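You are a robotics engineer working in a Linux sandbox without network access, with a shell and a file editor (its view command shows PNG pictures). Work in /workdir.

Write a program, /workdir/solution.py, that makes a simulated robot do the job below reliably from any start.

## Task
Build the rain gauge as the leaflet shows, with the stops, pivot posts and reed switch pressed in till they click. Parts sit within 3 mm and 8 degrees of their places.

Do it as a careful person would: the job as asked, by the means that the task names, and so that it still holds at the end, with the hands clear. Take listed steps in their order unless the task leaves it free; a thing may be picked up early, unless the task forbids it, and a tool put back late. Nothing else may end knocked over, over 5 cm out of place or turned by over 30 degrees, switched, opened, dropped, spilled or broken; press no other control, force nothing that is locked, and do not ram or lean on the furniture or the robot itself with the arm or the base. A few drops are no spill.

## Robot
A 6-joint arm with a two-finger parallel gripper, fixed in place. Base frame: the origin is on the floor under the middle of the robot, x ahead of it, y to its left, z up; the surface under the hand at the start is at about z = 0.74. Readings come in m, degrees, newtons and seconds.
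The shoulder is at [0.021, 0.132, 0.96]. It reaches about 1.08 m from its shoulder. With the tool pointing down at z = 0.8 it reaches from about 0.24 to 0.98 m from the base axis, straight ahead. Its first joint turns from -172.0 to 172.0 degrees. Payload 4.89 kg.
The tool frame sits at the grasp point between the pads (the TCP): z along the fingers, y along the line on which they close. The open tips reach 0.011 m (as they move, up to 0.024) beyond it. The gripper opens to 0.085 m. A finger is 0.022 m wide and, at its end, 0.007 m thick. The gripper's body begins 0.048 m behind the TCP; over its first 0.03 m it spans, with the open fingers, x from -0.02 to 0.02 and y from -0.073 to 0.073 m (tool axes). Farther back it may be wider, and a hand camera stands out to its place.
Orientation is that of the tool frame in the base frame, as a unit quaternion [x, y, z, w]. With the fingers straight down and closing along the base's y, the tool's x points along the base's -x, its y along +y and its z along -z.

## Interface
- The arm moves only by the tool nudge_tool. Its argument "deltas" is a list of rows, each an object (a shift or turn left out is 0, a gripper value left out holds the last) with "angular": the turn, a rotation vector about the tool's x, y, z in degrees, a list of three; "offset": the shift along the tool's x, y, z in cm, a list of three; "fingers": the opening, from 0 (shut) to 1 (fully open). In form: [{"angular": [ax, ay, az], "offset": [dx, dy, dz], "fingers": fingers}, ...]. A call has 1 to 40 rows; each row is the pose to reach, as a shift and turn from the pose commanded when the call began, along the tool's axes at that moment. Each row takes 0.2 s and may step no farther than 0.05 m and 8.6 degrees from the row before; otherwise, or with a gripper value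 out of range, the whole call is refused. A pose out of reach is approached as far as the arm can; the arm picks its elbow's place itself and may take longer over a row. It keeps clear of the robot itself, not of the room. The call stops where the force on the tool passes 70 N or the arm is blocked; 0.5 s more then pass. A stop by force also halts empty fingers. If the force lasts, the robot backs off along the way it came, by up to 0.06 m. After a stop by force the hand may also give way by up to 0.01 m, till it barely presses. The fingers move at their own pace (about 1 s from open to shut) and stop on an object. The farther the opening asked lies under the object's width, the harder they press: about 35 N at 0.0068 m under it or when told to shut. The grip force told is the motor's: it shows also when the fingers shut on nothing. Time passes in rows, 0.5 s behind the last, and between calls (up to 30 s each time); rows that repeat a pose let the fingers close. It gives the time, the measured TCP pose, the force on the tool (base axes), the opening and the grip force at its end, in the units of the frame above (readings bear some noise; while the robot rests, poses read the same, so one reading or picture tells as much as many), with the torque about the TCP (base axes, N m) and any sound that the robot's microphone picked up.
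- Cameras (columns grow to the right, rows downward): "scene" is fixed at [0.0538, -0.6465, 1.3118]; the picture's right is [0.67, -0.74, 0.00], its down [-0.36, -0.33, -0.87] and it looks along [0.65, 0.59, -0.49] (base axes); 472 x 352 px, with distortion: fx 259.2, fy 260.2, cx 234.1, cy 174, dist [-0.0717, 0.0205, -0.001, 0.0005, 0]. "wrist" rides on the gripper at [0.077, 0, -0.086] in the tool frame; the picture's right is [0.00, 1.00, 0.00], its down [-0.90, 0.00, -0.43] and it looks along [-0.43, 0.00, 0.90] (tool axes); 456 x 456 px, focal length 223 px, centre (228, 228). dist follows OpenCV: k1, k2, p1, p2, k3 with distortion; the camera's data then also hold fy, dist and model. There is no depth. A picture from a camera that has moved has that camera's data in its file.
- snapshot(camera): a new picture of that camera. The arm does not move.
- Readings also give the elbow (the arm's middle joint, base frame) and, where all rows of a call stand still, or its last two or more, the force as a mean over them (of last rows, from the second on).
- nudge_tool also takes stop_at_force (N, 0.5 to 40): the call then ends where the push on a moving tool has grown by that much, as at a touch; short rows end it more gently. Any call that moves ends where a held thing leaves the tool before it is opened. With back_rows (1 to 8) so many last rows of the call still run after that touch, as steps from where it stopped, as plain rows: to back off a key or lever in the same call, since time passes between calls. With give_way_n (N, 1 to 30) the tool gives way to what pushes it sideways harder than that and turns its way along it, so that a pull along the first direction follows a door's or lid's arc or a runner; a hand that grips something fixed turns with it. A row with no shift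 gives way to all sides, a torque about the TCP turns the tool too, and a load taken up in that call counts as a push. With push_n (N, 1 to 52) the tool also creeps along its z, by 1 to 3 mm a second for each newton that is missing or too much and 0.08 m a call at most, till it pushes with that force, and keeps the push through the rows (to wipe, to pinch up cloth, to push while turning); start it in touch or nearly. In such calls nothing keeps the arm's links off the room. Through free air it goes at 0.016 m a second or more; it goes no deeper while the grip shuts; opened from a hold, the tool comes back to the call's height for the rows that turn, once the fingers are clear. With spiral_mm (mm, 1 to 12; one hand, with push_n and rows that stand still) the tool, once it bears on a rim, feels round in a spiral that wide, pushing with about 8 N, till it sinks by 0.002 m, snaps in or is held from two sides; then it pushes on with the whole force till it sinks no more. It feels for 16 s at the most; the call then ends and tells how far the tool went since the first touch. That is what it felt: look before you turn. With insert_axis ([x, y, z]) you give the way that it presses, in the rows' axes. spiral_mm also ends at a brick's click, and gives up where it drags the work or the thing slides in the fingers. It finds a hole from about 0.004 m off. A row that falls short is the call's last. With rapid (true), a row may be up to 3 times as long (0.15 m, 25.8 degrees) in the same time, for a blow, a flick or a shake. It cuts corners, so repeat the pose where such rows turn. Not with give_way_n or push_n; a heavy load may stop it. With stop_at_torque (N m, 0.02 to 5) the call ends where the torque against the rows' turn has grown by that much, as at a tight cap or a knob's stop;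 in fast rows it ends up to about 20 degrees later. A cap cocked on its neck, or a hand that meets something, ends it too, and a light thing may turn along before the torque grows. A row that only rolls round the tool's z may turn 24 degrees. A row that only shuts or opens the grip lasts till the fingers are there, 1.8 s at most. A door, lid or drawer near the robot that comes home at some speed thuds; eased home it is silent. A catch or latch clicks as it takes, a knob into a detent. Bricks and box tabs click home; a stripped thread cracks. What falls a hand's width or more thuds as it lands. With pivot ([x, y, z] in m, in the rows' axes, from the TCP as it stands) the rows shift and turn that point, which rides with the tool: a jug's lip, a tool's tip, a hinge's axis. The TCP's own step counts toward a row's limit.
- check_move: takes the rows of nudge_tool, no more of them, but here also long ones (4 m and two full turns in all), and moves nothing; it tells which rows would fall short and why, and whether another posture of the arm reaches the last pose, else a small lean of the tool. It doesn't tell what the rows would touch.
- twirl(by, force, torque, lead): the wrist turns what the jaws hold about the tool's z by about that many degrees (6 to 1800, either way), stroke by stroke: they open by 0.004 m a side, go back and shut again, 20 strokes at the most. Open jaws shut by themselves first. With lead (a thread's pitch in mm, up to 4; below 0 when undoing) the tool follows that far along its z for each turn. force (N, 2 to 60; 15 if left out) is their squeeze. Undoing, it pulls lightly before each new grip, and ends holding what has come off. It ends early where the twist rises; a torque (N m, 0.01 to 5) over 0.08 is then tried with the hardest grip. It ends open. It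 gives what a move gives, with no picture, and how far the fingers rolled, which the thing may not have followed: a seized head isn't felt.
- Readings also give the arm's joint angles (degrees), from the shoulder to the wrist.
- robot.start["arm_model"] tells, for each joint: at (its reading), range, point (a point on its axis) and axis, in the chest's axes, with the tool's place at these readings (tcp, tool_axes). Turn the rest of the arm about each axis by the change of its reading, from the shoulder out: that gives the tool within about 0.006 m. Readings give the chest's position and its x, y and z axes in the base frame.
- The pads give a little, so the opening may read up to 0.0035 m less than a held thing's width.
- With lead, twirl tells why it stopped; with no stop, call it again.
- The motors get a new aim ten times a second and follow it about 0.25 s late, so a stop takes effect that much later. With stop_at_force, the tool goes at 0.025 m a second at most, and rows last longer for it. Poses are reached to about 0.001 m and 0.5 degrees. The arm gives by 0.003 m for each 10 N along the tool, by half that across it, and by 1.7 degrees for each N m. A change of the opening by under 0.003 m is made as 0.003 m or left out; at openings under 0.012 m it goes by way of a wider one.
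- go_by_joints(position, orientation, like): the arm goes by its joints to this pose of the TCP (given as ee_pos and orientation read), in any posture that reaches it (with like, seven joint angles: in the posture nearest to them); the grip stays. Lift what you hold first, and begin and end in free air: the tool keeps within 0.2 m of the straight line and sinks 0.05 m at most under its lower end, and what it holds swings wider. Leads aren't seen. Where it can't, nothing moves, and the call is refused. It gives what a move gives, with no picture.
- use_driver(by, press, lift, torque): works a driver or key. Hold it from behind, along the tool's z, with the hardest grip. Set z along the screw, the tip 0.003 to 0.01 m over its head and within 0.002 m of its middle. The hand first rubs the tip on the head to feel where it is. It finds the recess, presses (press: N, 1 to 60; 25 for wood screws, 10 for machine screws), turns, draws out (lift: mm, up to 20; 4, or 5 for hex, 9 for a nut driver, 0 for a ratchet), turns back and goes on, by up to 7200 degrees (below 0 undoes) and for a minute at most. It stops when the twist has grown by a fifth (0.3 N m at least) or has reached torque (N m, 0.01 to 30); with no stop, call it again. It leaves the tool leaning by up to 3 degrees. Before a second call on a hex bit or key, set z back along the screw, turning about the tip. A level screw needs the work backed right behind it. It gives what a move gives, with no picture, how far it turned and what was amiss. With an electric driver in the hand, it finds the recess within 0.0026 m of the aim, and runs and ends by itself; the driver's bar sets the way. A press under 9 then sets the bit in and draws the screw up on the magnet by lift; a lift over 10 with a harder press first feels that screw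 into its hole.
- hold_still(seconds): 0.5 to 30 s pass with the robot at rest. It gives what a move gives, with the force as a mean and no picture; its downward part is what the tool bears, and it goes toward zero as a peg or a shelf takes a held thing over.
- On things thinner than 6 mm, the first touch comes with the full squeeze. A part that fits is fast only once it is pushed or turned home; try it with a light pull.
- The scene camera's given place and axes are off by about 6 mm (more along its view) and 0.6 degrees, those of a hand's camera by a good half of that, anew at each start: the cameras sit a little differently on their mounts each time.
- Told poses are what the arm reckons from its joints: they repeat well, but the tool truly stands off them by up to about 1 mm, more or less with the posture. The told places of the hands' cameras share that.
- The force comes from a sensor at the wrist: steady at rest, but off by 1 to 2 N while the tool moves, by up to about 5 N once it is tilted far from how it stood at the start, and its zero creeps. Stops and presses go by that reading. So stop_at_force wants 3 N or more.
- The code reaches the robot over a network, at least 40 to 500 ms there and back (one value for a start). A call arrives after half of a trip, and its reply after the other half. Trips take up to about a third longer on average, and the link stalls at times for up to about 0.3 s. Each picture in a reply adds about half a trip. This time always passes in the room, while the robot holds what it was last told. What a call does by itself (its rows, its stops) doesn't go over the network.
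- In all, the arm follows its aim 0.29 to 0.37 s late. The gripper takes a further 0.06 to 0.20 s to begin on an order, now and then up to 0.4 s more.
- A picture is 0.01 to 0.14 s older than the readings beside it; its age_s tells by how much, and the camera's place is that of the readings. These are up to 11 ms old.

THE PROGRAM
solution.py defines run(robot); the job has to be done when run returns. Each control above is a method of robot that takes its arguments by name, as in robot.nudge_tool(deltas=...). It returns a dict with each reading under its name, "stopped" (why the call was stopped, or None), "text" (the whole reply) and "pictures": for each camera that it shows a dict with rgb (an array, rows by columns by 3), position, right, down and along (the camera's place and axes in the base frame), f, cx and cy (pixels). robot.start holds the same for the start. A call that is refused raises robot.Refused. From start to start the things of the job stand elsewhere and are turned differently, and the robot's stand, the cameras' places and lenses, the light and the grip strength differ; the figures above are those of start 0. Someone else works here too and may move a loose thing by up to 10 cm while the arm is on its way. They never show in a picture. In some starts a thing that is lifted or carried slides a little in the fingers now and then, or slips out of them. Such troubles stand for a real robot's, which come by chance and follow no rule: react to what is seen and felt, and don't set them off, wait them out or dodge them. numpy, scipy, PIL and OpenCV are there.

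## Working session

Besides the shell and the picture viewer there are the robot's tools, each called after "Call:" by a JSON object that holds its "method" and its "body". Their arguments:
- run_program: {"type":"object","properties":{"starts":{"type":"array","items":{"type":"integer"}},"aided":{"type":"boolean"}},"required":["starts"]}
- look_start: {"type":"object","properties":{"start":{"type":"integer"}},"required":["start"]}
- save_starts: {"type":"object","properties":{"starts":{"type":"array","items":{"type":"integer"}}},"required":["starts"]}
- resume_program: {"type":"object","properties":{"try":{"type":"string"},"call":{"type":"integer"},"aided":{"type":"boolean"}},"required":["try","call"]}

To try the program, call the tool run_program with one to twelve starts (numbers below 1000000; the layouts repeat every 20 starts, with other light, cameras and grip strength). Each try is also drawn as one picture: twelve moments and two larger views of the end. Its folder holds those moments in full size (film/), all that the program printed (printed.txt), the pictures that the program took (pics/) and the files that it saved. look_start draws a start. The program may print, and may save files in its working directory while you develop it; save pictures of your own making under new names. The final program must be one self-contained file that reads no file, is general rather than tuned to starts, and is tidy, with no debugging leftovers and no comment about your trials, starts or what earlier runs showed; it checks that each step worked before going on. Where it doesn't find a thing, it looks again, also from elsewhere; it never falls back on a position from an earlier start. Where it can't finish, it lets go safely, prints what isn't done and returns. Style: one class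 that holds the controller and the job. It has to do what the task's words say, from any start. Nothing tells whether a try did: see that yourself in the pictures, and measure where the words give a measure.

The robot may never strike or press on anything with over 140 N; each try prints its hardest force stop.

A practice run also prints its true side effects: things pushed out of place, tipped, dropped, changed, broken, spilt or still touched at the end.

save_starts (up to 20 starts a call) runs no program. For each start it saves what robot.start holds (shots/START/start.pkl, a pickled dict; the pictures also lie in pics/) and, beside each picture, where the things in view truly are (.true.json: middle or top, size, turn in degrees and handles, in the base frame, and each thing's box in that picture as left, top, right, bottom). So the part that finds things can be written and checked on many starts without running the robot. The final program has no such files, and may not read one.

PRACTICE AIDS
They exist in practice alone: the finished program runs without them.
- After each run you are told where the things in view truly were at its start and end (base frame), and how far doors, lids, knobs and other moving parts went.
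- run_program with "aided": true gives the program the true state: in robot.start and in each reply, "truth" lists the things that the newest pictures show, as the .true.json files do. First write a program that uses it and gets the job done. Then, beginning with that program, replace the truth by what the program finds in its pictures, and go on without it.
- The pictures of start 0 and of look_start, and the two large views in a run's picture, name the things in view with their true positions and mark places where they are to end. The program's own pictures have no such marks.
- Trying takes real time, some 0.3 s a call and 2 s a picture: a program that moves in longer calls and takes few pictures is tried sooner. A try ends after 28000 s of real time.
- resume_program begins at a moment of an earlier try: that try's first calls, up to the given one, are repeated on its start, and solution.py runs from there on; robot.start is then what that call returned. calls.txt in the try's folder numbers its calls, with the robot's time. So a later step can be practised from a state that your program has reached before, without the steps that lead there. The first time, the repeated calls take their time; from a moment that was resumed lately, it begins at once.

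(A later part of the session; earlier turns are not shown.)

```bash
cd /workdir; cat src/a_geometry.py src/b_kit.py
```

```text
"""Builds the tipping-bucket rain gauge of the kit, step by step as its leaflet shows."""
from collections import deque
from functools import cache
from itertools import cycle, product
from types import SimpleNamespace

import cv2
import numpy as np
from scipy import ndimage
from scipy.spatial import cKDTree
from scipy.spatial.transform import Rotation

MM = 1e-3
X, Y, Z = np.eye(3)


# ---------------------------------------------------------------- poses (4 x 4 matrices)

def unit(v):
    return v / np.maximum(np.linalg.norm(v, axis=-1, keepdims=True), 1e-15)


def turn(axis, degrees):
    return Rotation.from_rotvec(unit(np.asarray(axis, float)) * degrees, degrees=True).as_matrix()


def pose(position=(0, 0, 0), rotation=np.eye(3)):
    result = np.eye(4)
    result[:3, :3], result[:3, 3] = rotation, position
    return result


def inverse(frame):
    return pose(-frame[:3, :3].T @ frame[:3, 3], frame[:3, :3].T)


def apply(frame, points):
    return np.asarray(points) @ frame[:3, :3].T + frame[:3, 3]


def shifted(frame, shift):
    return pose(frame[:3, 3] + shift, frame[:3, :3])


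def twisted(frame, twist):
    """The frame shifted by twist[:3] and turned about its own origin by twist[3:] (radians)."""
    return pose(frame[:3, 3] + twist[:3], Rotation.from_rotvec(twist[3:]).as_matrix() @ frame[:3, :3])


def angle_between(a, b):
    return np.degrees(np.arccos(np.clip(unit(a) @ unit(b), -1, 1)))


def distance_between(a, b):
    return np.linalg.norm(a[:3, 3] - b[:3, 3])


def turn_between(a, b):
    return np.degrees(Rotation.from_matrix(a[:3, :3].T @ b[:3, :3]).magnitude())


def between(a, b, share):
    """The pose at that share of the straight way from a to b."""
    rotation = Rotation.from_matrix(b[:3, :3] @ a[:3, :3].T).as_rotvec()
    return twisted(a, share * np.r_[b[:3, 3] - a[:3, 3], rotation])


def swing(a, b):
    """The smallest rotation that takes direction a to direction b."""
    axis = np.cross(a, b)
    if np.linalg.norm(axis) < 1e-9:
        axis = np.cross(a, X if abs(a[0]) < 0.9 else Y)
    return turn(axis, angle_between(a, b))


# ---------------------------------------------------------------- solids (sizes in mm)
# A solid is a grid of corners: a closed run of closed rings.

def lathe(profile, at=(0, 0, 0), sides=24):
    """A solid of revolution from (radius, height) pairs: up the outside, down the inside."""
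    radius, height = np.array(profile, float).T
    a = np.arange(sides) * 2 * np.pi / sides
    radius = np.maximum(radius, 1e-3)[:, None]
    return np.dstack([radius * np.cos(a), radius * np.sin(a), height[:, None] + 0 * a]) + at


def rod(profile, at=(0, 0, 0), sides=24):
    return lathe([(0, profile[0][1]), *profile, (0, profile[-1][1])], at, sides)


def tube(outer, inner, low, high, at=(0, 0, 0), chamfer=0, sides=24):
    mouth = [(inner + chamfer, high), (inner, high - chamfer)] if chamfer else [(inner, high)]
    return lathe([(inner, low), (outer, low), (outer, high), *mouth], at, sides)


def frame_solid(profile, at=(0, 0, 0)):
    """Like lathe, with rectangles: (half length, half width, height)."""
    rings = [[(a, -b, h), (a, b, h), (-a, b, h), (-a, -b, h)]
             for a, b, h in ((max(a, 1e-3), max(b, 1e-3), h) for a, b, h in profile)]
    return np.array(rings, float) + at


def block(a, b, low, high, at=(0, 0, 0)):
    return frame_solid([(0, 0, low), (a, b, low), (a, b, high), (0, 0, high)], at)


def slot(outer, inner, low, high, at, chamfer):
    (a, b), (c, d) = outer, inner
    return frame_solid([(c, d, low), (a, b, low), (a, b, high), (c + chamfer, d + chamfer, high),
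                        (c, d, high - chamfer)], at)


def wall(outline, near, far):
    """A flat plate from x = near to far, outlined by (y, bottom, top) triples of rising y."""
    rings = [[(near, y, low), (near, y, high), (far, y, high), (far, y, low)] for y, low, high in outline]
    rings = np.array(rings, float)
    ends = rings[[0, -1]]
    ends = ends.mean(1, keepdims=True) * 0.9999 + ends * 0.0001
    return np.concatenate([ends[:1], rings, ends[1:]])


def along_edges(edges, spacing):
    """Points about that far apart on the given edges."""
    count = np.ceil(np.linalg.norm(edges[:, 1] - edges[:, 0], axis=1) / spacing).astype(int)
    share = np.concatenate([np.arange(n) / n for n in count])[:, None]
    start, end = np.repeat(edges[:, 0], count, 0), np.repeat(edges[:, 1], count, 0)
    points = start + share * (end - start)
    return points[np.unique(np.round(points / (0.7 * spacing)), axis=0, return_index=True)[1]]


def make_shape(solids):
    """Edges with their two faces' normals, triangles and sample points of a set of solids, in metres."""
    edges, triangles = [], []
    for grid in solids:
        a = grid * MM
        b, d = np.roll(a, -1, 1), np.roll(a, -1, 0)
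        c = np.roll(b, -1, 0)
        normal = np.cross(c - a, d - b)
        real = np.linalg.norm(normal, axis=2) > 1e-2 * MM * np.linalg.norm(c - a, axis=2)
        normal = unit(normal)
        for end, axis in ((b, 0), (d, 1)):
            both = real & np.roll(real, 1, axis)
            edges.append(np.stack([a, end, normal, np.roll(normal, 1, axis)], 2)[both])
        triangles += [np.stack([a, b, c], 2)[real], np.stack([a, c, d], 2)[real]]
    edges, triangles = np.concatenate(edges), np.concatenate(triangles)
    normals = np.cross(triangles[:, 1] - triangles[:, 0], triangles[:, 2] - triangles[:, 0])
    big = np.linalg.norm(normals, axis=1) > 2e-2 * MM ** 2
    corners = np.concatenate([grid.reshape(-1, 3) for grid in solids]) * MM
    radius = np.linalg.norm(corners, axis=1).max()
    return SimpleNamespace(edges=edges, sharp=(edges[:, 2] * edges[:, 3]).sum(1) < 0.8,
                           triangles=triangles[big], normals=normals[big], corners=corners, radius=radius,
                           points=along_edges(edges, 2.5 * MM + radius / 25))


# ---------------------------------------------------------------- the kit (sizes in mm)
# The board and the base share a frame: the middle of the base's top, x towards the leaflet.
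# A part's frame is at its middle, with z up as it is fitted.

TABLE = -20 * MM
SIDES = (1, -1)
SPIKE_NESTS = [(x, y) for x in (-80, -20) for y in (-215, -267, -319)]
SPIKE_SOCKETS = [73.1 * turn(Z, a)[:2, 0] for a in (0, 60, -60, 120, -120, 180)]

FITTINGS = (
    [tube(11.8, 8.65, 0, 3.6, (48, 0, 0), 1), slot((6.6, 10.6), (3.5, 7.5), 0, 9.5, (-50, 0, 0), 0.9)]
    + [tube(7.55, 4.45, 0, 7.55, (0, 23 * s, 0), 0.9) for s in SIDES]
    + [tube(13.9, 10.7, 0, 3.9, (0, 47 * s, 0), 0.9) for s in SIDES]
    + [slot((6, 8.5), (3.15, 5.7), 0, 9.5, (22 * s, 0, 0), 0.7) for s in SIDES]
    + [rod([(2.95, 0), (2.95, 11.6), (1.3, 13.8)], (0, 78 * s, 0), 12) for s in SIDES])
RAILS = ([block(2.9, 71, -10, -2.8, (73.8 * s, 0, 0)) for s in SIDES]
         + [block(58, 2.9, -10, -2.8, (0, 93.8 * s, 0)) for s in SIDES])
SOCKETS, JIG = make_shape(FITTINGS), make_shape(RAILS)
BASE = make_shape([block(70, 90, -10, 0)] + FITTINGS + RAILS)
BOARD = make_shape([block(160, 360, -20, -10, (40, 0, 0))])
LABEL = make_shape([block(4.5, 57, -10, -9.9, (-107.5, 0, 0))])
NESTS = make_shape(
    [slot((7, 11), (3.8, 8), -10, 0, (-80, -150, 0), 0.5), tube(9.8, 7, -10, 1.5, (140, -159, 0), sides=16),
     tube(44.6, 36, -10, 14.4, (115, -275, 0), sides=32)]
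    + [tube(8, 5, -10, -2.8, (-25, y, 0), sides=16) for y in (265, 317)]
    + [slot((6.4, 8.5), (3.4, 5.8), -10, 0, (-80, y, 0), 0.5) for y in (205, 153)]
    + [tube(6.5, 3.5, -10, 6, (x, y, 0), sides=16) for x, y in SPIKE_NESTS])
LEAFLET = make_shape([wall([(-210 - 20 * k, -20, -10 + 28 * k) for k in range(10)][::-1], -215, 215)
                      [..., [1, 0, 2]] * (-1, 1, 1)])


def tenon(a, b, low, high):
    return frame_solid([(0, 0, low), (a - 0.8, b - 0.8, low), (a, b, low + 1.3), (a, b, high), (0, 0, high)])


def places(*positions):
    return [pose(np.array(position, float) * MM) for position in positions]


def grip(width, low, high, depth=0, radius=0, bearings=(90,)):
    """Where the pads may close: on faces that far apart, from height low to high, reaching depth to
    either side; on a wall, that far from the part's axis. The bearings are those of the closing line."""
    return SimpleNamespace(width=width * MM, low=low * MM, high=high * MM, depth=depth * MM,
                           radius=radius * MM, bearings=bearings)


def part(name, solids, grips, seats, entry, host="base", nests=(), colour=None, coloured=None, mark=None,
         is_round=True, proud=0):
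    """A kind of part. entry: how far over its seat it first meets its host. colour: a range of hues and
    the least saturation, of so many of its solids. mark: the radii of a dark and a light circle that
    tell its top from its bottom, and their least contrast. proud: how high it stands till it is clicked in."""
    return SimpleNamespace(name=name, shape=make_shape(solids), coloured=make_shape(solids[:coloured]),
                           grips=grips, seats=seats, entry=entry * MM, host=host, nests=nests, colour=colour,
                           mark=mark, is_round=is_round, proud=proud * MM)


NOTCH = [(-8, -7, 16), (-5.45, -7, 16), (-2.35, -7, 11.1), (-2.3, -7, 7.2)]
BUCKET_SIDE = [(-45, -13.5, -8.4), (-4, -13.5, 13.7), (4, -13.5, 13.7), (45, -13.5, -8.4)]

STOP = part(
    "stop", [rod([(2.9, -8.5), (4, -7.3), (4, -1.5), (6, -1.5), (6, 6.9), (4, 8.5)], sides=16)],
    [grip(12, -1.5, 6.9)], places((0, 23, 9), (0, -23, 9)), 7,
    nests=places((-25, 265, -0.5), (-25, 317, -0.5)), colour=(40, 62, 0.3), proud=2)
SCREEN = part(
    "screen", [lathe([(0, -7), (10, -7), (10, 7), (6.5, 7), (6.5, -4.5), (0, -4.5)], sides=20)],
    [grip(20, -7, 7)], places((0, 47, 7), (0, -47, 7)), 3.9, mark=(5, 8.3, 0.1))
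POST = part(
    "post", [wall(NOTCH + [(-y, low, high) for y, low, high in NOTCH[::-1]], -4, 4), tenon(2.5, 5, -16, -7)],
    [grip(16, -7, 16, 4), grip(8, -7, 16, 8, bearings=(0,))],
    places((22, 0, 16.5), (-22, 0, 16.5)), 9, nests=places((-80, 205, 7), (-80, 153, 7)),
    colour=(200, 240, 0.2), is_round=False, proud=2)
BUCKET = part(
    "bucket", [wall(BUCKET_SIDE, 14.5, 16), wall(BUCKET_SIDE, -16, -14.5), block(14.5, 45, -13.5, -12.2),
               block(14.5, 0.9, -12.2, 13.7),
               rod([(1.4, -26.5), (1.4, 26.5)], sides=8)[..., [2, 0, 1]] - (0, 0, 11.7)],
    [grip(32, -4, 12, 8, bearings=(0,))],
    [pose((0, 0, 24.4 * MM), turn(X, 7)) @ pose((0, 0, 11.7 * MM))], 9,
    nests=places((-20, 175, 3.5)), colour=(35, 62, 0.3), is_round=False)
LEVEL = part(
    "level", [rod([(7.2, -7), (8, -6.2), (8, 6.2), (7.2, 7)], sides=16)],
    [grip(16, -6, 6)], places((48, 0, 7)), 3.6, colour=(72, 115, 0.17), mark=(3.5, 5.8, 0.035))
SWITCH = part(
    "switch", [block(5.5, 10, -6.5, 16.5), tenon(3, 7, -16.5, -6.5)],
    [grip(20, -6.5, 16, 5), grip(11, -6.5, 16, 9, bearings=(0,))],
    places((-50, 0, 16.5)), 9.5, nests=places((-80, -150, 7)), colour=(-15, 12, 0.26), coloured=1,
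    is_round=False, proud=2)
BODY = part(
    "body", [tube(66, 62.6, -49, 49.2, sides=48)]
    + [tube(7.5, 3.4, 27.6, 49, (x, y, 0), 1, 12) for x, y in SPIKE_SOCKETS]
    + [tube(8.3, 3.7, -49, -43.6, (0, 78 * s, 0), sides=12) for s in SIDES],
    [grip(3.6, 22, 49, 9, 64, (30, 90, 150))], places((0, 0, 49)), 13.8, is_round=False)
FUNNEL = part(
    "funnel", [lathe([(8.3, -26), (11, -26), (11, -18), (61.5, 1), (61.5, 8.2), (65, 8.2), (65, 26),
                      (58.4, 26), (58.4, 1.4), (8.3, -14.2)], sides=48)],
    [grip(7, 13, 26, 9, 61.5)], places((0, 0, 41)), 10, host="body", nests=places((115, -275, 18.7)))
FILTER = part(
    "filter", [rod([(5, -23), (6, -22), (6, -13), (13, -13), (13, -10.3), (7.5, -10.3), (7.5, 16.6), (8, 16.6),
                    (8, 20.7), (6, 23)], sides=16)],
    [grip(16, 2, 20.7)], places((0, 0, 0.8)), 9, host="funnel", nests=places((140, -159, 14)),
    colour=(14, 36, 0.48))
SPIKE = part(
    "spike", [rod([(2, -44.5), (3, -43), (3, -29.5), (6, -29.5), (6, 3.2), (4.85, 5), (1.5, 5), (1.5, 44)], sides=12)],
    [grip(12, -15, 3.2)], places(*[(x, y, 78) for x, y in SPIKE_SOCKETS]), 15, host="body",
    nests=places(*[(x, y, 35.5) for x, y in SPIKE_NESTS]))

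INSIDE = [STOP, SCREEN, POST, BUCKET, LEVEL, SWITCH]
OUTSIDE = [BODY, FUNNEL, FILTER, SPIKE]
LEAFLET_STEPS = INSIDE + OUTSIDE


# ---------------------------------------------------------------- the hand and the arm

OPENING = 85 * MM
PAD_HALF_WIDTH = 11 * MM
PAD_LENGTH = 37.5 * MM
LENS = np.array([77, 0, -86]) * MM
FIRST_JOINT = np.array([0.06, 0, 0.96])
UPPER_ARM, FOREARM, WRIST_OFFSET, WRIST_LINK, HAND_LENGTH = 0.425, 0.392, 0.1335, 0.1, 0.242
FOREARM_BULGE = 35 * MM


def tip_reach(width):
    """How far the finger tips stand beyond the tool's origin at that opening."""
    return (np.sqrt(57.5 ** 2 - (width / MM / 2 - 5.5) ** 2) - 33) * MM


def hand_pieces(width):
    """The hand at that opening as boxes of 2 x 2 x 2 corners: the two pads, then all the rest."""
    def piece(half, *section):
        return np.array([[(s * half, y, z) for y, z in section] for s in SIDES]).reshape(2, 2, 2, 3)

    def box(half, y, low, high, x=0):
        return piece(half, (-y, low), (-y, high), (y, low), (y, high)) + (x, 0, 0)

    h, tip = width / MM / 2, tip_reach(width) / MM
    joint_y, joint_z = np.interp(h, (0, 21, 42.5), (55, 61, 62)), np.interp(h, (0, 21, 42.5), (-63.5, -74, -87))
    finger = [piece(11, (h, tip), (h + 7.5, tip), (h, tip - 37.5), (h + 14.5, tip - 37.5)),
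              piece(14, (h + 2, tip - 37), (h + 31, tip - 41), (h + 2, tip - 52), (h + 33, tip - 54)),
              piece(14, (h + 20, tip - 52), (h + 33, tip - 44), (joint_y - 7, joint_z - 6), (joint_y + 8, joint_z)),
              piece(19.5, (h + 1.5, tip - 40), (h + 14, tip - 40), (6, -77), (20, -80)),
              piece(14, (25, -76), (joint_y + 6, joint_z + 5), (25, -92), (joint_y + 6, joint_z - 8))]
    pieces = [part * (1, s, 1) for part in finger for s in SIDES]
    pieces += [box(20, 20, -85, -50), box(20, 34, -85, -56), box(34, 30, -150, -80), box(10, 15, -110, -75, -45)]
    return [corners * MM for corners in pieces]


def box_points(corners, spacing):
    """Points about that far apart on the faces of a box of 2 x 2 x 2 corners."""
    for axis in range(3):
        low, high = np.take(corners, [0], axis), np.take(corners, [1], axis)
        count = int(np.ceil(np.linalg.norm(high - low, axis=3).max() / spacing)) + 1
        corners = np.concatenate([low + (high - low) * share for share in np.linspace(0, 1, count)], axis)
    surface = np.ones(corners.shape[:3], bool)
    surface[1:-1, 1:-1, 1:-1] = False
    return corners[surface]


@cache
def hand_points(width):
    """Sample points of the pads, and coarser ones of the rest of the hand with its camera."""
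    pieces = hand_pieces(width)
    camera = LENS + np.array(list(product((-17, 17), (-17, 17), (-24, 8)))).reshape(2, 2, 2, 3) * MM
    return (np.concatenate([box_points(corners, 2.5 * MM) for corners in pieces[:2]]),
            np.concatenate([box_points(corners, 9 * MM) for corners in pieces[2:] + [camera]]))


def arm_posture(tool):
    """For a pose of the tool: how far the arm is stretched, the last joint's angle, and points along the
    wrist and the forearm, the wrist's top first."""
    down = tool[:3, 2]
    wrist = tool[:3, 3] - HAND_LENGTH * down
    out = wrist - FIRST_JOINT
    swivel = np.arctan2(out[1], out[0]) - np.arcsin(min(1, WRIST_OFFSET / np.hypot(*out[:2])))
    side = np.array([-np.sin(swivel), np.cos(swivel), 0])
    link = unit(np.cross(side, down))
    roll = np.degrees(np.arctan2(np.cross(link, tool[:3, 0]) @ down, link @ tool[:3, 0]))
    knee = wrist + WRIST_LINK * link
    cuff = knee - WRIST_OFFSET * side
    stretch, out = np.linalg.norm(cuff - FIRST_JOINT), unit(cuff - FIRST_JOINT)
    bend = np.arccos(min(1, (stretch ** 2 + FOREARM ** 2 - UPPER_ARM ** 2) / (2 * stretch * FOREARM)))
    forearm = cuff + 0.2 * (np.sin(bend) * np.cross(out, side) - np.cos(bend) * out)
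    links = np.array([(wrist - 0.02 * down, wrist + 0.09 * down), (wrist, knee),
                      (knee, cuff - FOREARM_BULGE * Z), (cuff - FOREARM_BULGE * Z, forearm)])
    share = np.linspace(0, 1, 4)[:, None]
    return stretch, roll, (links[:, :1] * (1 - share) + links[:, 1:] * share).reshape(-1, 3)


def tool_pose(position, down, roll):
    """The pose of the tool that points that way with the last joint at that angle."""
    down = unit(down)
    across = unit(np.cross(Y, down))
    tool = pose(position, np.column_stack([across, np.cross(down, across), down]))
    return tool @ pose(rotation=turn(Z, roll - arm_posture(tool)[1]))


# ---------------------------------------------------------------- the relief: a map of the height of things

MAP_CORNER, MAP_CELLS = np.array([0.1, -0.95]), (1200, 1700)


def cells(points):
    index = np.rint((points[..., :2] - MAP_CORNER) / MM).astype(np.intp)
    return np.clip(index[..., 0], 0, MAP_CELLS[0] - 1), np.clip(index[..., 1], 0, MAP_CELLS[1] - 1)


def raise_relief(ground, items):
    """The ground with the given (shape, pose) pairs on it."""
    faces = np.concatenate([apply(where, shape.triangles)[unit(shape.normals) @ where[2, :3] > -0.05]
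                            for shape, where in items])
    tops = faces[..., 2].max(1)
    corners = np.rint((faces[..., 1::-1] - MAP_CORNER[::-1]) / MM * 8).astype(np.int32)
    relief = np.zeros(MAP_CELLS, np.float32)
    for k in np.argsort(tops):
        cv2.fillConvexPoly(relief, corners[k], float(tops[k]), shift=3)
    return np.maximum(relief, ground)


def widened(relief, radius):
    """The relief with everything grown sideways by that many cells."""
    square = round(radius * 0.42) if radius < 20 else radius
    relief = cv2.dilate(relief, np.ones((2 * square + 1,) * 2, np.uint8))
    return cv2.dilate(relief, cv2.getStructuringElement(cv2.MORPH_CROSS, (3, 3)), iterations=radius - square)


def gap(relief, points):
    """How far the lowest of the points (their last but one axis) stands over the relief."""
    return (points[..., 2] - relief[cells(points)]).min(-1)
```

```bash
cd /workdir; cat src/c_vision.py
```

```text
# ---------------------------------------------------------------- fitting shapes to pictures

def make_view(picture, tool, width, correction, white=None):
    """A picture of the wrist camera with its pose and the pixels that the hand leaves clear."""
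    axes = Rotation.from_matrix(np.column_stack([picture[key] for key in ("right", "down", "along")]))
    told = pose(picture["position"], axes.as_matrix())
    view = SimpleNamespace(told=told, camera=told @ correction, f=picture["f"], white=white,
                           centre=np.array([picture["cx"], picture["cy"]]) - 0.5,
                           rgb=cv2.GaussianBlur(picture["rgb"].astype(np.float32), (0, 0), 0.5))
    hand = np.ones(view.rgb.shape[:2], np.uint8)
    hand[1:-1, 1:-1] = 0
    for corners in hand_pieces(width)[:-2]:
        pixels = np.clip(project(view, apply(tool, corners.reshape(-1, 3))), -5000, 5000)
        cv2.fillConvexPoly(hand, cv2.convexHull(np.rint(pixels).astype(np.int32)), 1)
    margin = 2 if correction[:3, 3].any() else 14
    view.clear = 1 - cv2.dilate(hand, np.ones((2 * margin + 1,) * 2, np.uint8))
    if white is None:
        view.white = np.median(view.rgb[:len(hand) // 3].reshape(-1, 3), axis=0)
    return view


def hsv(view):
    """The picture's hues, saturations and values, with the table taken for grey."""
    return cv2.split(cv2.cvtColor(view.rgb * (0.7 / view.white), cv2.COLOR_RGB2HSV))


def project(view, points):
    local = (np.asarray(points) - view.camera[:3, 3]) @ view.camera[:3, :3]
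    return view.centre + view.f * local[..., :2] / np.maximum(local[..., 2:], 1e-3)


def read_at(image, pixels):
    """Bilinear samples of an image at an array (rows, columns, 2) of pixel positions."""
    pixels = pixels.astype(np.float32)
    return cv2.remap(image, pixels[..., 0], pixels[..., 1], cv2.INTER_LINEAR)


def in_sight(view, points):
    """Which points fall on clear pixels of the picture."""
    if not len(points):
        return np.zeros(0, bool)
    return read_pixels(view.clear, project(view, points)) > 0.5


def read_pixels(image, pixels):
    index = np.clip(pixels + 0.5, 0, np.array(image.shape[1::-1]) - 1).astype(np.intp)
    return image[index[..., 1], index[..., 0]]


def hidden(shape, eye, points):
    """Which points the shape hides from the eye; all in the shape's frame."""
    rays = shape.triangles - eye
    rays = rays[(shape.normals * rays[:, 0]).sum(1) < -1e-12]
    if not len(rays) or not len(points):
        return np.zeros(len(points), bool)
    dual = np.cross(np.roll(rays, 1, 1), np.roll(rays, 2, 1))
    dual = (dual / (dual[:, 0] * rays[:, 0]).sum(1)[:, None, None]).astype(np.float32).transpose(1, 0, 2)
    result = []
    for sight in np.array_split((points - eye).astype(np.float32), 1 + len(points) // 200):
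        a, b, c = dual @ sight.T
        result.append(((a >= 0) & (b >= 0) & (c >= 0) & (a + b + c > 1.003)).any(0))
    return np.concatenate(result)


def outline(shape, eye, spacing, most=700):
    """Points on the edges and contours that the eye sees, and their directions, in the shape's frame."""
    start, end, left, right = shape.edges.transpose(1, 0, 2)
    sight = eye - start
    left, right = (left * sight).sum(1) > 0, (right * sight).sum(1) > 0
    index = np.flatnonzero((left != right) | (shape.sharp & left))
    along = end[index] - start[index]
    length = np.linalg.norm(np.cross(along, unit(sight[index])), axis=1)
    total = np.cumsum(length)
    spacing = max(spacing, total[-1] / most)
    marks = np.arange(spacing / 2, total[-1], spacing)
    k = np.searchsorted(total, marks)
    points = end[index[k]] - along[k] * ((total[k] - marks) / length[k])[:, None]
    seen = ~hidden(shape, eye, points)
    return points[seen], unit(along[k][seen])


def covered(eye, points, covers):
    """Which points lie behind one of the covers, given as (shape, pose) pairs."""
    result = np.zeros(len(points), bool)
    rays = unit(points - eye)
    for shape, where in covers:
        near = np.linalg.norm(np.cross(where[:3, 3] - eye, rays), axis=1) < shape.radius
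        if near.any():
            back = inverse(where)
            result[near] |= hidden(shape, apply(back, eye), apply(back, points[near]))
    return result


def seen_edges(shape, where, view, covers=(), spacing=1.5):
    """The outline of a shape that shows in a view past the covers, in the shape's frame."""
    eye = apply(inverse(where), view.camera[:3, 3])
    points, along = outline(shape, eye, spacing * np.linalg.norm(eye) / view.f)
    world = apply(where, points)
    seen = in_sight(view, world)
    seen[seen] = ~covered(view.camera[:3, 3], world[seen], covers)
    return points[seen], along[seen]


def share_seen(shape, where, view, covers):
    """How much of the shape lies in the picture and not behind the hand or a cover."""
    points = apply(where, shape.points[::5])
    return (in_sight(view, points) & ~covered(view.camera[:3, 3], points, covers)).mean()


def edge_normals(view, points, along):
    pixels = project(view, points)
    tangent = unit(project(view, points + along * 1e-4) - pixels)
    return pixels, tangent[:, ::-1] * (1, -1)


def edge_offsets(view, points, along, reach):
    """For edge points: how far across the edge (pixels) the picture shows one, how strongly, and
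    how that offset changes when the point moves."""
    pixels, normal = edge_normals(view, points, along)
    steps = np.arange(-np.ceil(2 * reach) - 1.5, np.ceil(2 * reach) + 1.75, 0.5)
    profile = read_at(view.rgb, pixels[:, None] + normal[:, None] * steps[:, None])
    slope = np.linalg.norm(profile[:, 2:] - profile[:, :-2], axis=2)
    before, middle, after = slope[:, :-2], slope[:, 1:-1], slope[:, 2:]
    bend = np.minimum(before - 2 * middle + after, -1e-6)
    offset = steps[2:-2] + 0.25 * (before - after) / bend
    contrast = middle / (profile.mean((1, 2))[:, None] + 30)
    strength = np.where((middle > before) & (middle >= after), contrast / (contrast + 0.15), 0)
    best = np.arange(len(points)), np.argmax(strength ** 2 * np.exp(-0.5 * (offset / reach) ** 2), 1)
    local = (points - view.camera[:3, 3]) @ view.camera[:3, :3]
    lever = np.column_stack([normal, -(normal * local[:, :2]).sum(1) / local[:, 2]]) * view.f / local[:, 2:]
    strength = strength[best]
    return np.where(strength > 0, offset[best], 0), strength, lever @ view.camera[:3, :3].T


def edge_weights(offset, strength, reach):
    return strength ** 2 / (1 + (offset / (0.6 * reach)) ** 2) ** 2


def calibrate(shape, where, views, correction, reaches):
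    """Fits the level shape's pose and the correction to the camera's mount to many views."""
    stiffness = np.diag([1e3, 1e3, 1e3, 1e12, 1e12, 1, 1e6, 1e6, 1e6, 3e5, 3e5, 3e5])
    for reach in reaches:
        for view in views:
            view.camera = view.told @ correction
        outlines = [seen_edges(shape, where, view) for view in views]
        for _ in range(3):
            mount = np.r_[np.zeros(6), correction[:3, 3], Rotation.from_matrix(correction[:3, :3]).as_rotvec()]
            matrix, vector = stiffness.copy(), -stiffness @ mount
            for view, (points, along) in zip(views, outlines):
                if len(points):
                    points, axes = apply(where, points), view.told[:3, :3]
                    offset, strength, lever = edge_offsets(view, points, along @ where[:3, :3].T, reach)
                    slope = np.hstack([lever, np.cross(points - where[:3, 3], lever), -lever @ axes,
                                       -np.cross(points - view.camera[:3, 3], lever) @ axes])
                    weight = edge_weights(offset, strength, reach)
                    matrix += slope.T @ (slope * weight[:, None])
                    vector += slope.T @ (weight * offset)
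            step = np.linalg.solve(matrix, vector)
            where, correction = twisted(where, step[:6]), twisted(correction, step[6:])
            for view in views:
                view.camera = view.told @ correction
    return where, correction


def fit(shape, where, views, reaches, covers=(), leeway=None):
    """Draws a shape's pose onto the edges in the views. The rows of leeway are the twists that are
    allowed, each of about its likely size."""
    if leeway is None:
        leeway = 6 * MM * np.diag([1] * 3 + [1.5 / shape.radius] * 3)
    leeway = np.array(leeway)
    damping = 2e5 * np.diag([1] * 3 + [shape.radius ** 2 / 2] * 3)
    used = np.zeros(len(leeway))
    for reach in reaches:
        outlines = [seen_edges(shape, where, view, covers) for view in views]
        for _ in range(3):
            matrix, vector = damping.copy(), np.zeros(6)
            for view, (points, along) in zip(views, outlines):
                if len(points):
                    points = apply(where, points)
                    offset, strength, lever = edge_offsets(view, points, along @ where[:3, :3].T, reach)
                    slope = np.hstack([lever, np.cross(points - where[:3, 3], lever)])
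                    weight = edge_weights(offset, strength, reach)
                    matrix += slope.T @ (slope * weight[:, None])
                    vector += slope.T @ (weight * offset)
            step = np.linalg.solve(leeway @ matrix @ leeway.T + 2 * np.eye(len(used)), leeway @ vector - 2 * used)
            where, used = twisted(where, step @ leeway), used + step
    return where


def level_leeway(shift, degrees):
    """Twists for fit: shifts in any direction, and a turn about the vertical."""
    return np.diag([shift] * 3 + [0, 0, np.radians(degrees)])[[0, 1, 2, 5]]


def sight_leeway(view, where, shift):
    """Twists for fit: shifts across the line of sight."""
    return shift * np.hstack([swing(Z, where[:3, 3] - view.camera[:3, 3]).T[:2], np.zeros((2, 3))])


def edge_support(shape, where, views, covers=()):
    """For each point of the outline in sight, how well (0 to 1) the pictures show an edge there."""
    support = [np.zeros(0)]
    for view in views:
        points, along = seen_edges(shape, where, view, covers)
        if len(points):
            points, along = apply(where, points), along @ where[:3, :3].T
            offset, strength, _ = edge_offsets(view, points, along, 1)
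            crosswise = np.cross(along, unit(points - view.camera[:3, 3]))
            noise = edge_offsets(view, points, crosswise, 1)[1]
            support.append(np.minimum(1, 2 * strength) * np.exp(-0.5 * (offset / 0.8) ** 2)
                           * np.clip(1.5 - noise / (strength + 1e-6), 0, 1))
    return np.concatenate(support)


def painted(view, colour):
    """How surely (0 to 1) each pixel has that colour."""
    low, high, least = colour
    hue, saturation, value = hsv(view)
    off = 180 - np.abs(180 - np.abs(hue - (low + high) / 2)) - (high - low) / 2
    return (np.clip(0.5 - off / 6, 0, 1) * np.clip(0.5 + (saturation - least) / 0.1, 0, 1)
            * np.clip(value / 0.06 - 1, 0, 1))


def silhouette(view, items):
    """The pixels that the (shape, pose) pairs fill."""
    mask = np.zeros(view.clear.shape, np.uint8)
    for shape, where in items:
        eye = apply(inverse(where), view.camera[:3, 3])
        pixels = project(view, apply(where, shape.triangles[(shape.normals * (eye - shape.triangles[:, 0])).sum(1) > 0]))
        shown = (pixels.max(1) > 0).all(1) & (pixels.min(1) < len(mask)).all(1) & (np.abs(pixels).max((1, 2)) < 3000)
        for corners in np.rint(pixels[shown] * 8).astype(np.int32):
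            cv2.fillConvexPoly(mask, corners, 1, shift=3)
    return mask


def edge_map(view, colour, blur):
    """For eight directions, how well (-30 to 70) each pixel serves as an edge across it."""
    image = view.rgb / (cv2.blur(view.rgb.mean(2), (9, 9))[..., None] + 30)
    if colour:
        image = np.dstack([0.4 * image, painted(view, colour)])
    image = cv2.GaussianBlur(image, (0, 0), blur)
    dx, dy = (cv2.Sobel(image, -1, k, 1 - k, scale=(0.3 + blur) / 8) for k in (1, 0))
    products = np.dstack([np.einsum("ijk,ijk->ij", a, b) for a, b in ((dx, dx), (dx, dy), (dy, dy))])
    a = np.arange(8, dtype=np.float32) * np.pi / 8
    slopes = np.sqrt(np.abs(products @ np.array([np.cos(a) ** 2, np.sin(2 * a), np.sin(a) ** 2])))
    contrast = np.maximum(slopes - np.roll(slopes, 4, 2), 0)
    return np.rint((100 * contrast / (contrast + 0.06) - 30) * view.clear[..., None]).astype(np.int8)


def sweep(shape, rotations, spots, views, maps, relief, samples=60):
    """Rests the shape on the relief at all the spots, for each rotation; gives each rotation's best
    pose, the best first."""
    found = []
    for rotation in rotations:
        low = shape.points @ rotation.T
        low = low[np.argsort(low[:, 2])[:max(80, len(low) // 2)]][::1 + len(low) // 200]
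        origins = np.column_stack([spots, np.zeros(len(spots))])
        origins[:, 2] = -gap(relief, origins[:, None] + low)
        middle, score = np.median(origins, axis=0), np.zeros(len(spots))
        for view, edges in zip(views, maps):
            eye = (view.camera[:3, 3] - middle) @ rotation
            points, along = outline(shape, eye, shape.radius * 10 / samples, 3 * samples)
            points = points @ rotation.T
            normal = edge_normals(view, middle + points, along @ rotation.T)[1]
            direction = np.rint(np.arctan2(normal[:, 1], normal[:, 0]) * 8 / np.pi).astype(int) % 8
            index = np.clip(project(view, origins[:, None] + points) + 0.5, 0, len(edges) - 1).astype(np.intp)
            score += edges[index[..., 1], index[..., 0], direction].sum(1)
        found.append((score.max(), pose(origins[score.argmax()], rotation)))
    return sorted(found, key=lambda item: -item[0])


def spots_around(centre, radius, step):
    steps = np.arange(-(radius // step), radius // step + 1) * step
    offsets = np.dstack(np.meshgrid(steps, steps, indexing="ij")).reshape(-1, 2)
    return centre[:2] + offsets[np.linalg.norm(offsets, axis=1) <= radius + step / 2]
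```

```bash
cd /workdir; cat src/d_find.py
```

```text
# ---------------------------------------------------------------- finding parts

SEARCH_ORDER = [SPIKE, BODY, FUNNEL, BUCKET, FILTER, POST, SWITCH, STOP, LEVEL, SCREEN]
CLEARLY = 1.22


def spot_base(view, table):
    """The base's pose in a view from high up, tried behind each red spot; None if it isn't there."""
    red = cv2.GaussianBlur(painted(view, SWITCH.colour) * view.clear, (0, 0), 2)
    maps, board, found = [edge_map(view, None, 0.8)], np.full(MAP_CELLS, table + 10 * MM, np.float32), []
    for row, column in np.argwhere((red == cv2.dilate(red, np.ones((15, 15)))) & (red > 0.08))[:30]:
        ray = view.camera[:3, :3] @ np.r_[((column, row) - view.centre) / view.f, 1]
        socket = view.camera[:3, 3] + ray * (table + 25 * MM - view.camera[2, 3]) / min(ray[2], -0.1)
        for rotation in (turn(Z, angle) for angle in range(-48, 49, 4)):
            spots = spots_around(socket - rotation @ SWITCH.seats[0][:3, 3], 12 * MM, 2 * MM)
            found += sweep(BASE, [rotation], spots, [view], maps, board, 120)
    if found:
        where = fit(BASE, max(found, key=lambda item: item[0])[1], [view], (3, 2, 1), (), level_leeway(3 * MM, 3))
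        if edge_support(BASE, where, [view]).mean() > 0.42 and share_seen(BASE, where, view, ()) > 0.8:
            return where
    return None


def is_large(kind):
    return kind.shape.radius > 45 * MM


def attitudes(kind, tilts, step):
    """Rotations of a part with its axis leaning by the given angles, about step degrees apart."""
    rolls = [0] if kind.is_round else np.arange(0, 180, step)
    return [turn(Z, yaw) @ turn(Y, tilt) @ turn(Z, roll) for tilt in tilts for roll in rolls
            for yaw in np.linspace(0, 360, max(1, round(360 * np.sin(np.radians(tilt)) / step)), endpoint=False)]


def resting_attitudes(kind):
    step = np.degrees(3 * MM / kind.shape.radius)
    if is_large(kind):
        return attitudes(kind, [0], step) + (attitudes(kind, [12, 25], 10) if kind.is_round else attitudes(kind, [8], 6))
    lying = [turn(Z, yaw) @ turn(Y, 90) @ turn(Z, roll)
             for yaw in np.arange(0, 360, step) for roll in ([0] if kind.is_round else [0, 90])]
    return lying + attitudes(kind, [0, 180], step) * (kind is not SPIKE)


def best_views(views, point, count):
    """The nearest views that show the point, from different sides."""
    around = point + 10 * MM * np.array([X, -X, Y, -Y])
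    seeing = [view for view in views if in_sight(view, around).sum() >= 3]
    return sorted(seeing, key=lambda view: np.linalg.norm(view.camera[:3, 3] - point))[:count]


def sides_of(point, views):
    """The directions from which the views see the point."""
    return [unit(view.camera[:3, 3] - point) for view in views]


def cue(view, kind):
    """How much each pixel looks as if it belonged to such a part."""
    if kind.colour:
        return painted(view, kind.colour)
    _, saturation, value = hsv(view)
    if kind is SCREEN:
        grey = np.log(view.rgb.mean(2) + 30)
        corners = np.sqrt(np.abs(cv2.cornerMinEigenVal(grey, 7)))
        return corners / (corners + 0.05) * np.clip((0.4 - cv2.blur(saturation, (7, 7))) / 0.15, 0, 1)
    return np.clip((0.45 - value) / 0.1, 0, 1) * np.clip((0.2 - saturation) / 0.08, 0, 1)


def likely_spots(kind, views, relief, spots, known, count):
    """Those of the spots where the views agree best that such a part may lie."""
    if kind is BODY:
        return scan(kind, views, relief, spots)[:count]
    size = np.ptp(kind.shape.corners, axis=0).min() / 2
    points = np.column_stack([spots, np.zeros(len(spots))])
    points[:, 2] = cv2.medianBlur(relief, 5)[cells(points)] + size
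    votes, weights = np.zeros(len(spots)), np.full(len(spots), 0.3)
    for view in views:
        distance = view.camera[2, 3] - points[:, 2].min()
        pixels = project(view, points)
        weight = read_pixels(view.clear, pixels) * (distance / np.linalg.norm(points - view.camera[:3, 3], axis=1)) ** 2
        explained = cv2.dilate(silhouette(view, known), np.ones((7, 7), np.uint8))
        if kind is FILTER or kind is SCREEN:
            explained |= cloth_pixels(view)
        unexplained = cue(view, kind) * view.clear * (1 - explained)
        blurred = cv2.GaussianBlur(unexplained, (0, 0), 0.6 * size * view.f / distance)
        votes += weight * read_pixels(blurred, pixels)
        weights += weight
    votes /= weights
    peaks = []
    while len(peaks) < count and votes.max() > 0.06:
        peaks.append(points[votes.argmax()])
        votes[np.linalg.norm(spots - peaks[-1][:2], axis=1) < 1.3 * kind.shape.radius] = 0
    return peaks


def scan(kind, views, relief, spots):
    """Tries a standing part all over the spots that are low enough, patch by patch; gives the best places first."""
    maps = {id(view): edge_map(view, kind.colour, 2.5) + 20 * view.clear[..., None].astype(np.int8) for view in views}
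    low = widened(relief, 30) < relief.min() + 40 * MM
    rotations, found, peaks = [np.eye(3)] + [turn(axis, 8) for axis in (X, Y, -X, -Y)], [], []
    for centre in np.unique(np.rint(spots / (70 * MM)), axis=0) * 70 * MM:
        chosen = best_views(views, np.r_[centre, relief.min() + 60 * MM], 4)
        patch = spots_around(centre, 50 * MM, 5 * MM)
        if chosen and low[cells(patch)].any():
            found.append(sweep(kind.shape, rotations, patch[low[cells(patch)]], chosen,
                               [maps[id(view)] for view in chosen], relief, 120)[0])
    for _, where in sorted(found, key=lambda item: -item[0]):
        if all(np.linalg.norm(where[:3, 3] - peak) > 40 * MM for peak in peaks):
            peaks.append(where[:3, 3])
    return peaks


def cloth_pixels(view):
    """The pixels of any large, strongly coloured thing."""
    coloured = cv2.morphologyEx((hsv(view)[1] > 0.45).astype(np.uint8), cv2.MORPH_CLOSE, np.ones((5, 5)))
    cloth = cv2.morphologyEx(coloured, cv2.MORPH_OPEN, np.ones((33, 33)))
    for _ in range(30):
        cloth = cv2.dilate(cloth, np.ones((3, 3))) & coloured
    return cv2.dilate(cloth, np.ones((7, 7)))


def cloth_relief(views, base):
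    """A relief of the table with whatever large, strongly coloured thing lies on it beside the board."""
    step, table = 10, base[2, 3] + TABLE
    grid = np.mgrid[:MAP_CELLS[0]:step, :MAP_CELLS[1]:step, 5:160:step].transpose(1, 2, 3, 0) * MM
    points = grid + np.r_[MAP_CORNER + step * MM / 2, table]
    seen, missed = np.zeros((2, *grid.shape[:3]))
    for view in views:
        pixels = project(view, points)
        clear = read_pixels(view.clear, pixels)
        seen += clear
        missed += clear * (1 - read_pixels(cloth_pixels(view), pixels))
    filled = missed <= 0.1 * seen
    x, y, _ = np.abs(apply(inverse(base), points[:, :, 0]) - (40 * MM, 0, 0)).transpose(2, 0, 1)
    filled[..., 0] &= (seen[..., 0] >= 2) & ((x > 0.17) | (y > 0.37))
    height = ndimage.grey_closing(np.cumprod(filled, axis=2).sum(2), 3) * step * MM
    return np.kron(table + height, np.ones((step, step))).astype(np.float32)


def cloth_sightlines(ground, base):
    """Lines (point, direction) that rise from the near edge of any cloth by the board's ends, slanting over it."""
    lines = []
    spots = np.array([(x, y, 0) for y in np.arange(0.37, 0.5, 0.01) for x in np.arange(-0.3, 0.15, 0.01)])
    for side in SIDES:
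        points = apply(base, spots * (1, side, 1))
        heap = points[ground[cells(points)] > ground.min() + 60 * MM]
        if len(heap) > 10:
            slants = [base[:3, :3] @ (x, side * y, 1) for x, y in ((-0.7, 0.45), (-0.2, 0.7), (0.3, 0.5))]
            lines += [(heap[:10].mean(0) + 0.15 * slant, unit(slant)) for slant in slants]
    return lines


def colour_overlap(kind, where, views, covers):
    """The share that the part's silhouette and the patch of its colour have in common."""
    common = total = 1e-6
    for view in views:
        inside = silhouette(view, [(kind.coloured, where)])
        rows, columns = np.nonzero(cv2.dilate(inside, np.ones((11, 11), np.uint8)) * view.clear)
        rays = np.column_stack([(np.column_stack([columns, rows]) - view.centre) / view.f, np.ones(len(rows))])
        points = apply(view.camera, rays * apply(inverse(view.camera), where[:3, 3])[2])
        seen = ~covered(view.camera[:3, 3], points, covers)
        paint, inside = painted(view, kind.colour)[rows, columns][seen], inside[rows, columns][seen]
        common += np.minimum(paint, inside).sum()
        total += np.maximum(paint, inside).sum()
    return common / total if total > 30 else 0


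def upturned(where):
    return where @ pose(rotation=turn(X, 180))


def mark_shown(kind, where, views):
    """From -1 to 1: whether the end that the pose calls the top is blank or marked; 0 if it isn't seen."""
    dark, light, least = kind.mark
    a = np.arange(24) * np.pi / 12
    circles = apply(where, np.array([[(r * np.cos(b), r * np.sin(b), 7) for b in a] for r in (dark, light)]) * MM)
    total, weights = 0, 0.1
    for view in views:
        weight = unit(view.camera[:3, 3] - where[:3, 3]) @ where[:3, 2] - 0.3
        if weight > 0 and in_sight(view, circles[1]).all():
            inner, outer = np.median(read_at(view.rgb, project(view, circles)).mean(2), axis=1)
            total += weight * np.clip((1 - inner / outer) / least - 1, -1, 1)
            weights += weight
    return total / weights


def right_way_up(kind, where, views):
    """From -1 to 1: whether the marks say that the pose has the part's two ends swapped, or right."""
    return np.clip(mark_shown(kind, where, views) - mark_shown(kind, upturned(where), views), -1, 1)


def likeness(kind, where, views, covers):
    """How well the views show such a part at that pose; from 1 on it counts as seen."""
    support = edge_support(kind.shape, where, views, covers)
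    edges = support.sum() / (len(support) + 30)
    if kind.colour:
        return (edges + colour_overlap(kind, where, views, covers)) / (0.95 if is_large(kind) else 1.1)
    if kind.mark:
        edges += 0.15 * max(0, mark_shown(kind, where, views))
    return edges / (0.33 if kind is SPIKE and where[2, 2] > 0.99 else 0.45)


def refine(kind, where, views, covers, reaches):
    """Fits a part's pose; one that comes out nearly square to the table is set square."""
    where = fit(kind.shape, where, views, reaches, covers)
    if kind.mark and right_way_up(kind, where, views) < -0.2:
        where = fit(kind.shape, upturned(where), views, reaches[-2:], covers)
    up = where[2, :3]
    square = np.sign(up) * (np.abs(up) == np.abs(up).max())
    if kind.is_round and abs(up[2]) < 0.7:
        square = unit(up * (1, 1, 0))
    if np.radians(angle_between(up, square)) * kind.shape.radius < 1.5 * MM:
        where = pose(where[:3, 3], where[:3, :3] @ swing(square, up))
        where = fit(kind.shape, where, views, (1,), covers, level_leeway(3 * MM, 10))
    return where


def rests_on(relief, kind, where):
    """Whether a part at that pose neither floats over the relief nor is sunk into it."""
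    points = apply(where, kind.shape.points)
    gaps = points[:, 2] - relief[cells(points)]
    return gaps.min() < 4 * MM and (gaps < -2.5 * MM).mean() < 0.15


def jolted(kind, where, share):
    """The pose shifted along and turned about each of the part's axes, by that share of its radius."""
    steps = share * np.diag([kind.shape.radius] * 3 + [1, 1, 1])[:5 if kind.is_round else 6]
    return [where @ twisted(pose(), side * step) for step in steps for side in SIDES]


def locate(kind, centre, radius, views, relief, covers, guesses=()):
    """The likeliest pose of a part near centre and its likeness; guesses are poses known to be possible."""
    large = is_large(kind)
    maps = [edge_map(view, kind.colour, 1.8 if large else 0.8) for view in views]
    spots = spots_around(centre, radius, max(radius / 9, (3.5 if large else 1.5) * MM))
    reaches = (5, 3, 2, 1) if large else (2.5, 1.5, 1)
    step = 10 if kind is SPIKE or kind is FUNNEL else 22.5

    def judged(start):
        where = refine(kind, start, views, covers, reaches)
        return likeness(kind, where, views, covers) - 0.3 * (not rests_on(relief, kind, where)), where

    def best():
        return max(results, key=lambda result: result[0])

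    results = [(-1, None)]
    for guess in guesses:
        where = refine(kind, guess, views, covers, reaches)
        if distance_between(where, guess) < 3 * MM:
            results.append((likeness(kind, where, views, covers) + 0.06, where))
    for rotations in (resting_attitudes(kind), attitudes(kind, np.arange(step, 180, step), step)):
        if best()[0] < CLEARLY:
            starts = []
            for _, where in sweep(kind.shape, rotations, spots, views, maps, relief, 120 if large else 60)[:40]:
                if len(starts) < 6 and not any(alike(kind, where, other) for other in starts):
                    starts.append(where)
            results += map(judged, starts)
    for share in (0.25, 0.1, 0.1):
        if 0.6 < best()[0] < CLEARLY:
            results += map(judged, jolted(kind, best()[1], share))
    return best()


def misfit(kind, a, b):
    """The distance and the angle between two poses of a part, its symmetry allowed for."""
    angle = angle_between(a[:3, 2], b[:3, 2])
    if not kind.is_round:
        angle = max(angle, 90 - abs(90 - angle_between(a[:3, 0], b[:3, 0])))
    return distance_between(a, b), angle


def is_seated(kind, where, seat):
    """Whether a part at that pose sits in the seat; one that clicks is guided by it and may still stand proud."""
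    distance, angle = misfit(kind, where, shifted(seat, np.clip(where[2, 3] - seat[2, 3], 0, 2 * kind.proud) * Z))
    return distance < (3 if kind.proud else 2) * MM and angle < (9 if kind.proud else 5)


def alike(kind, a, b):
    distance, angle = misfit(kind, a, b)
    return distance + np.radians(angle) * kind.shape.radius < 6 * MM
```

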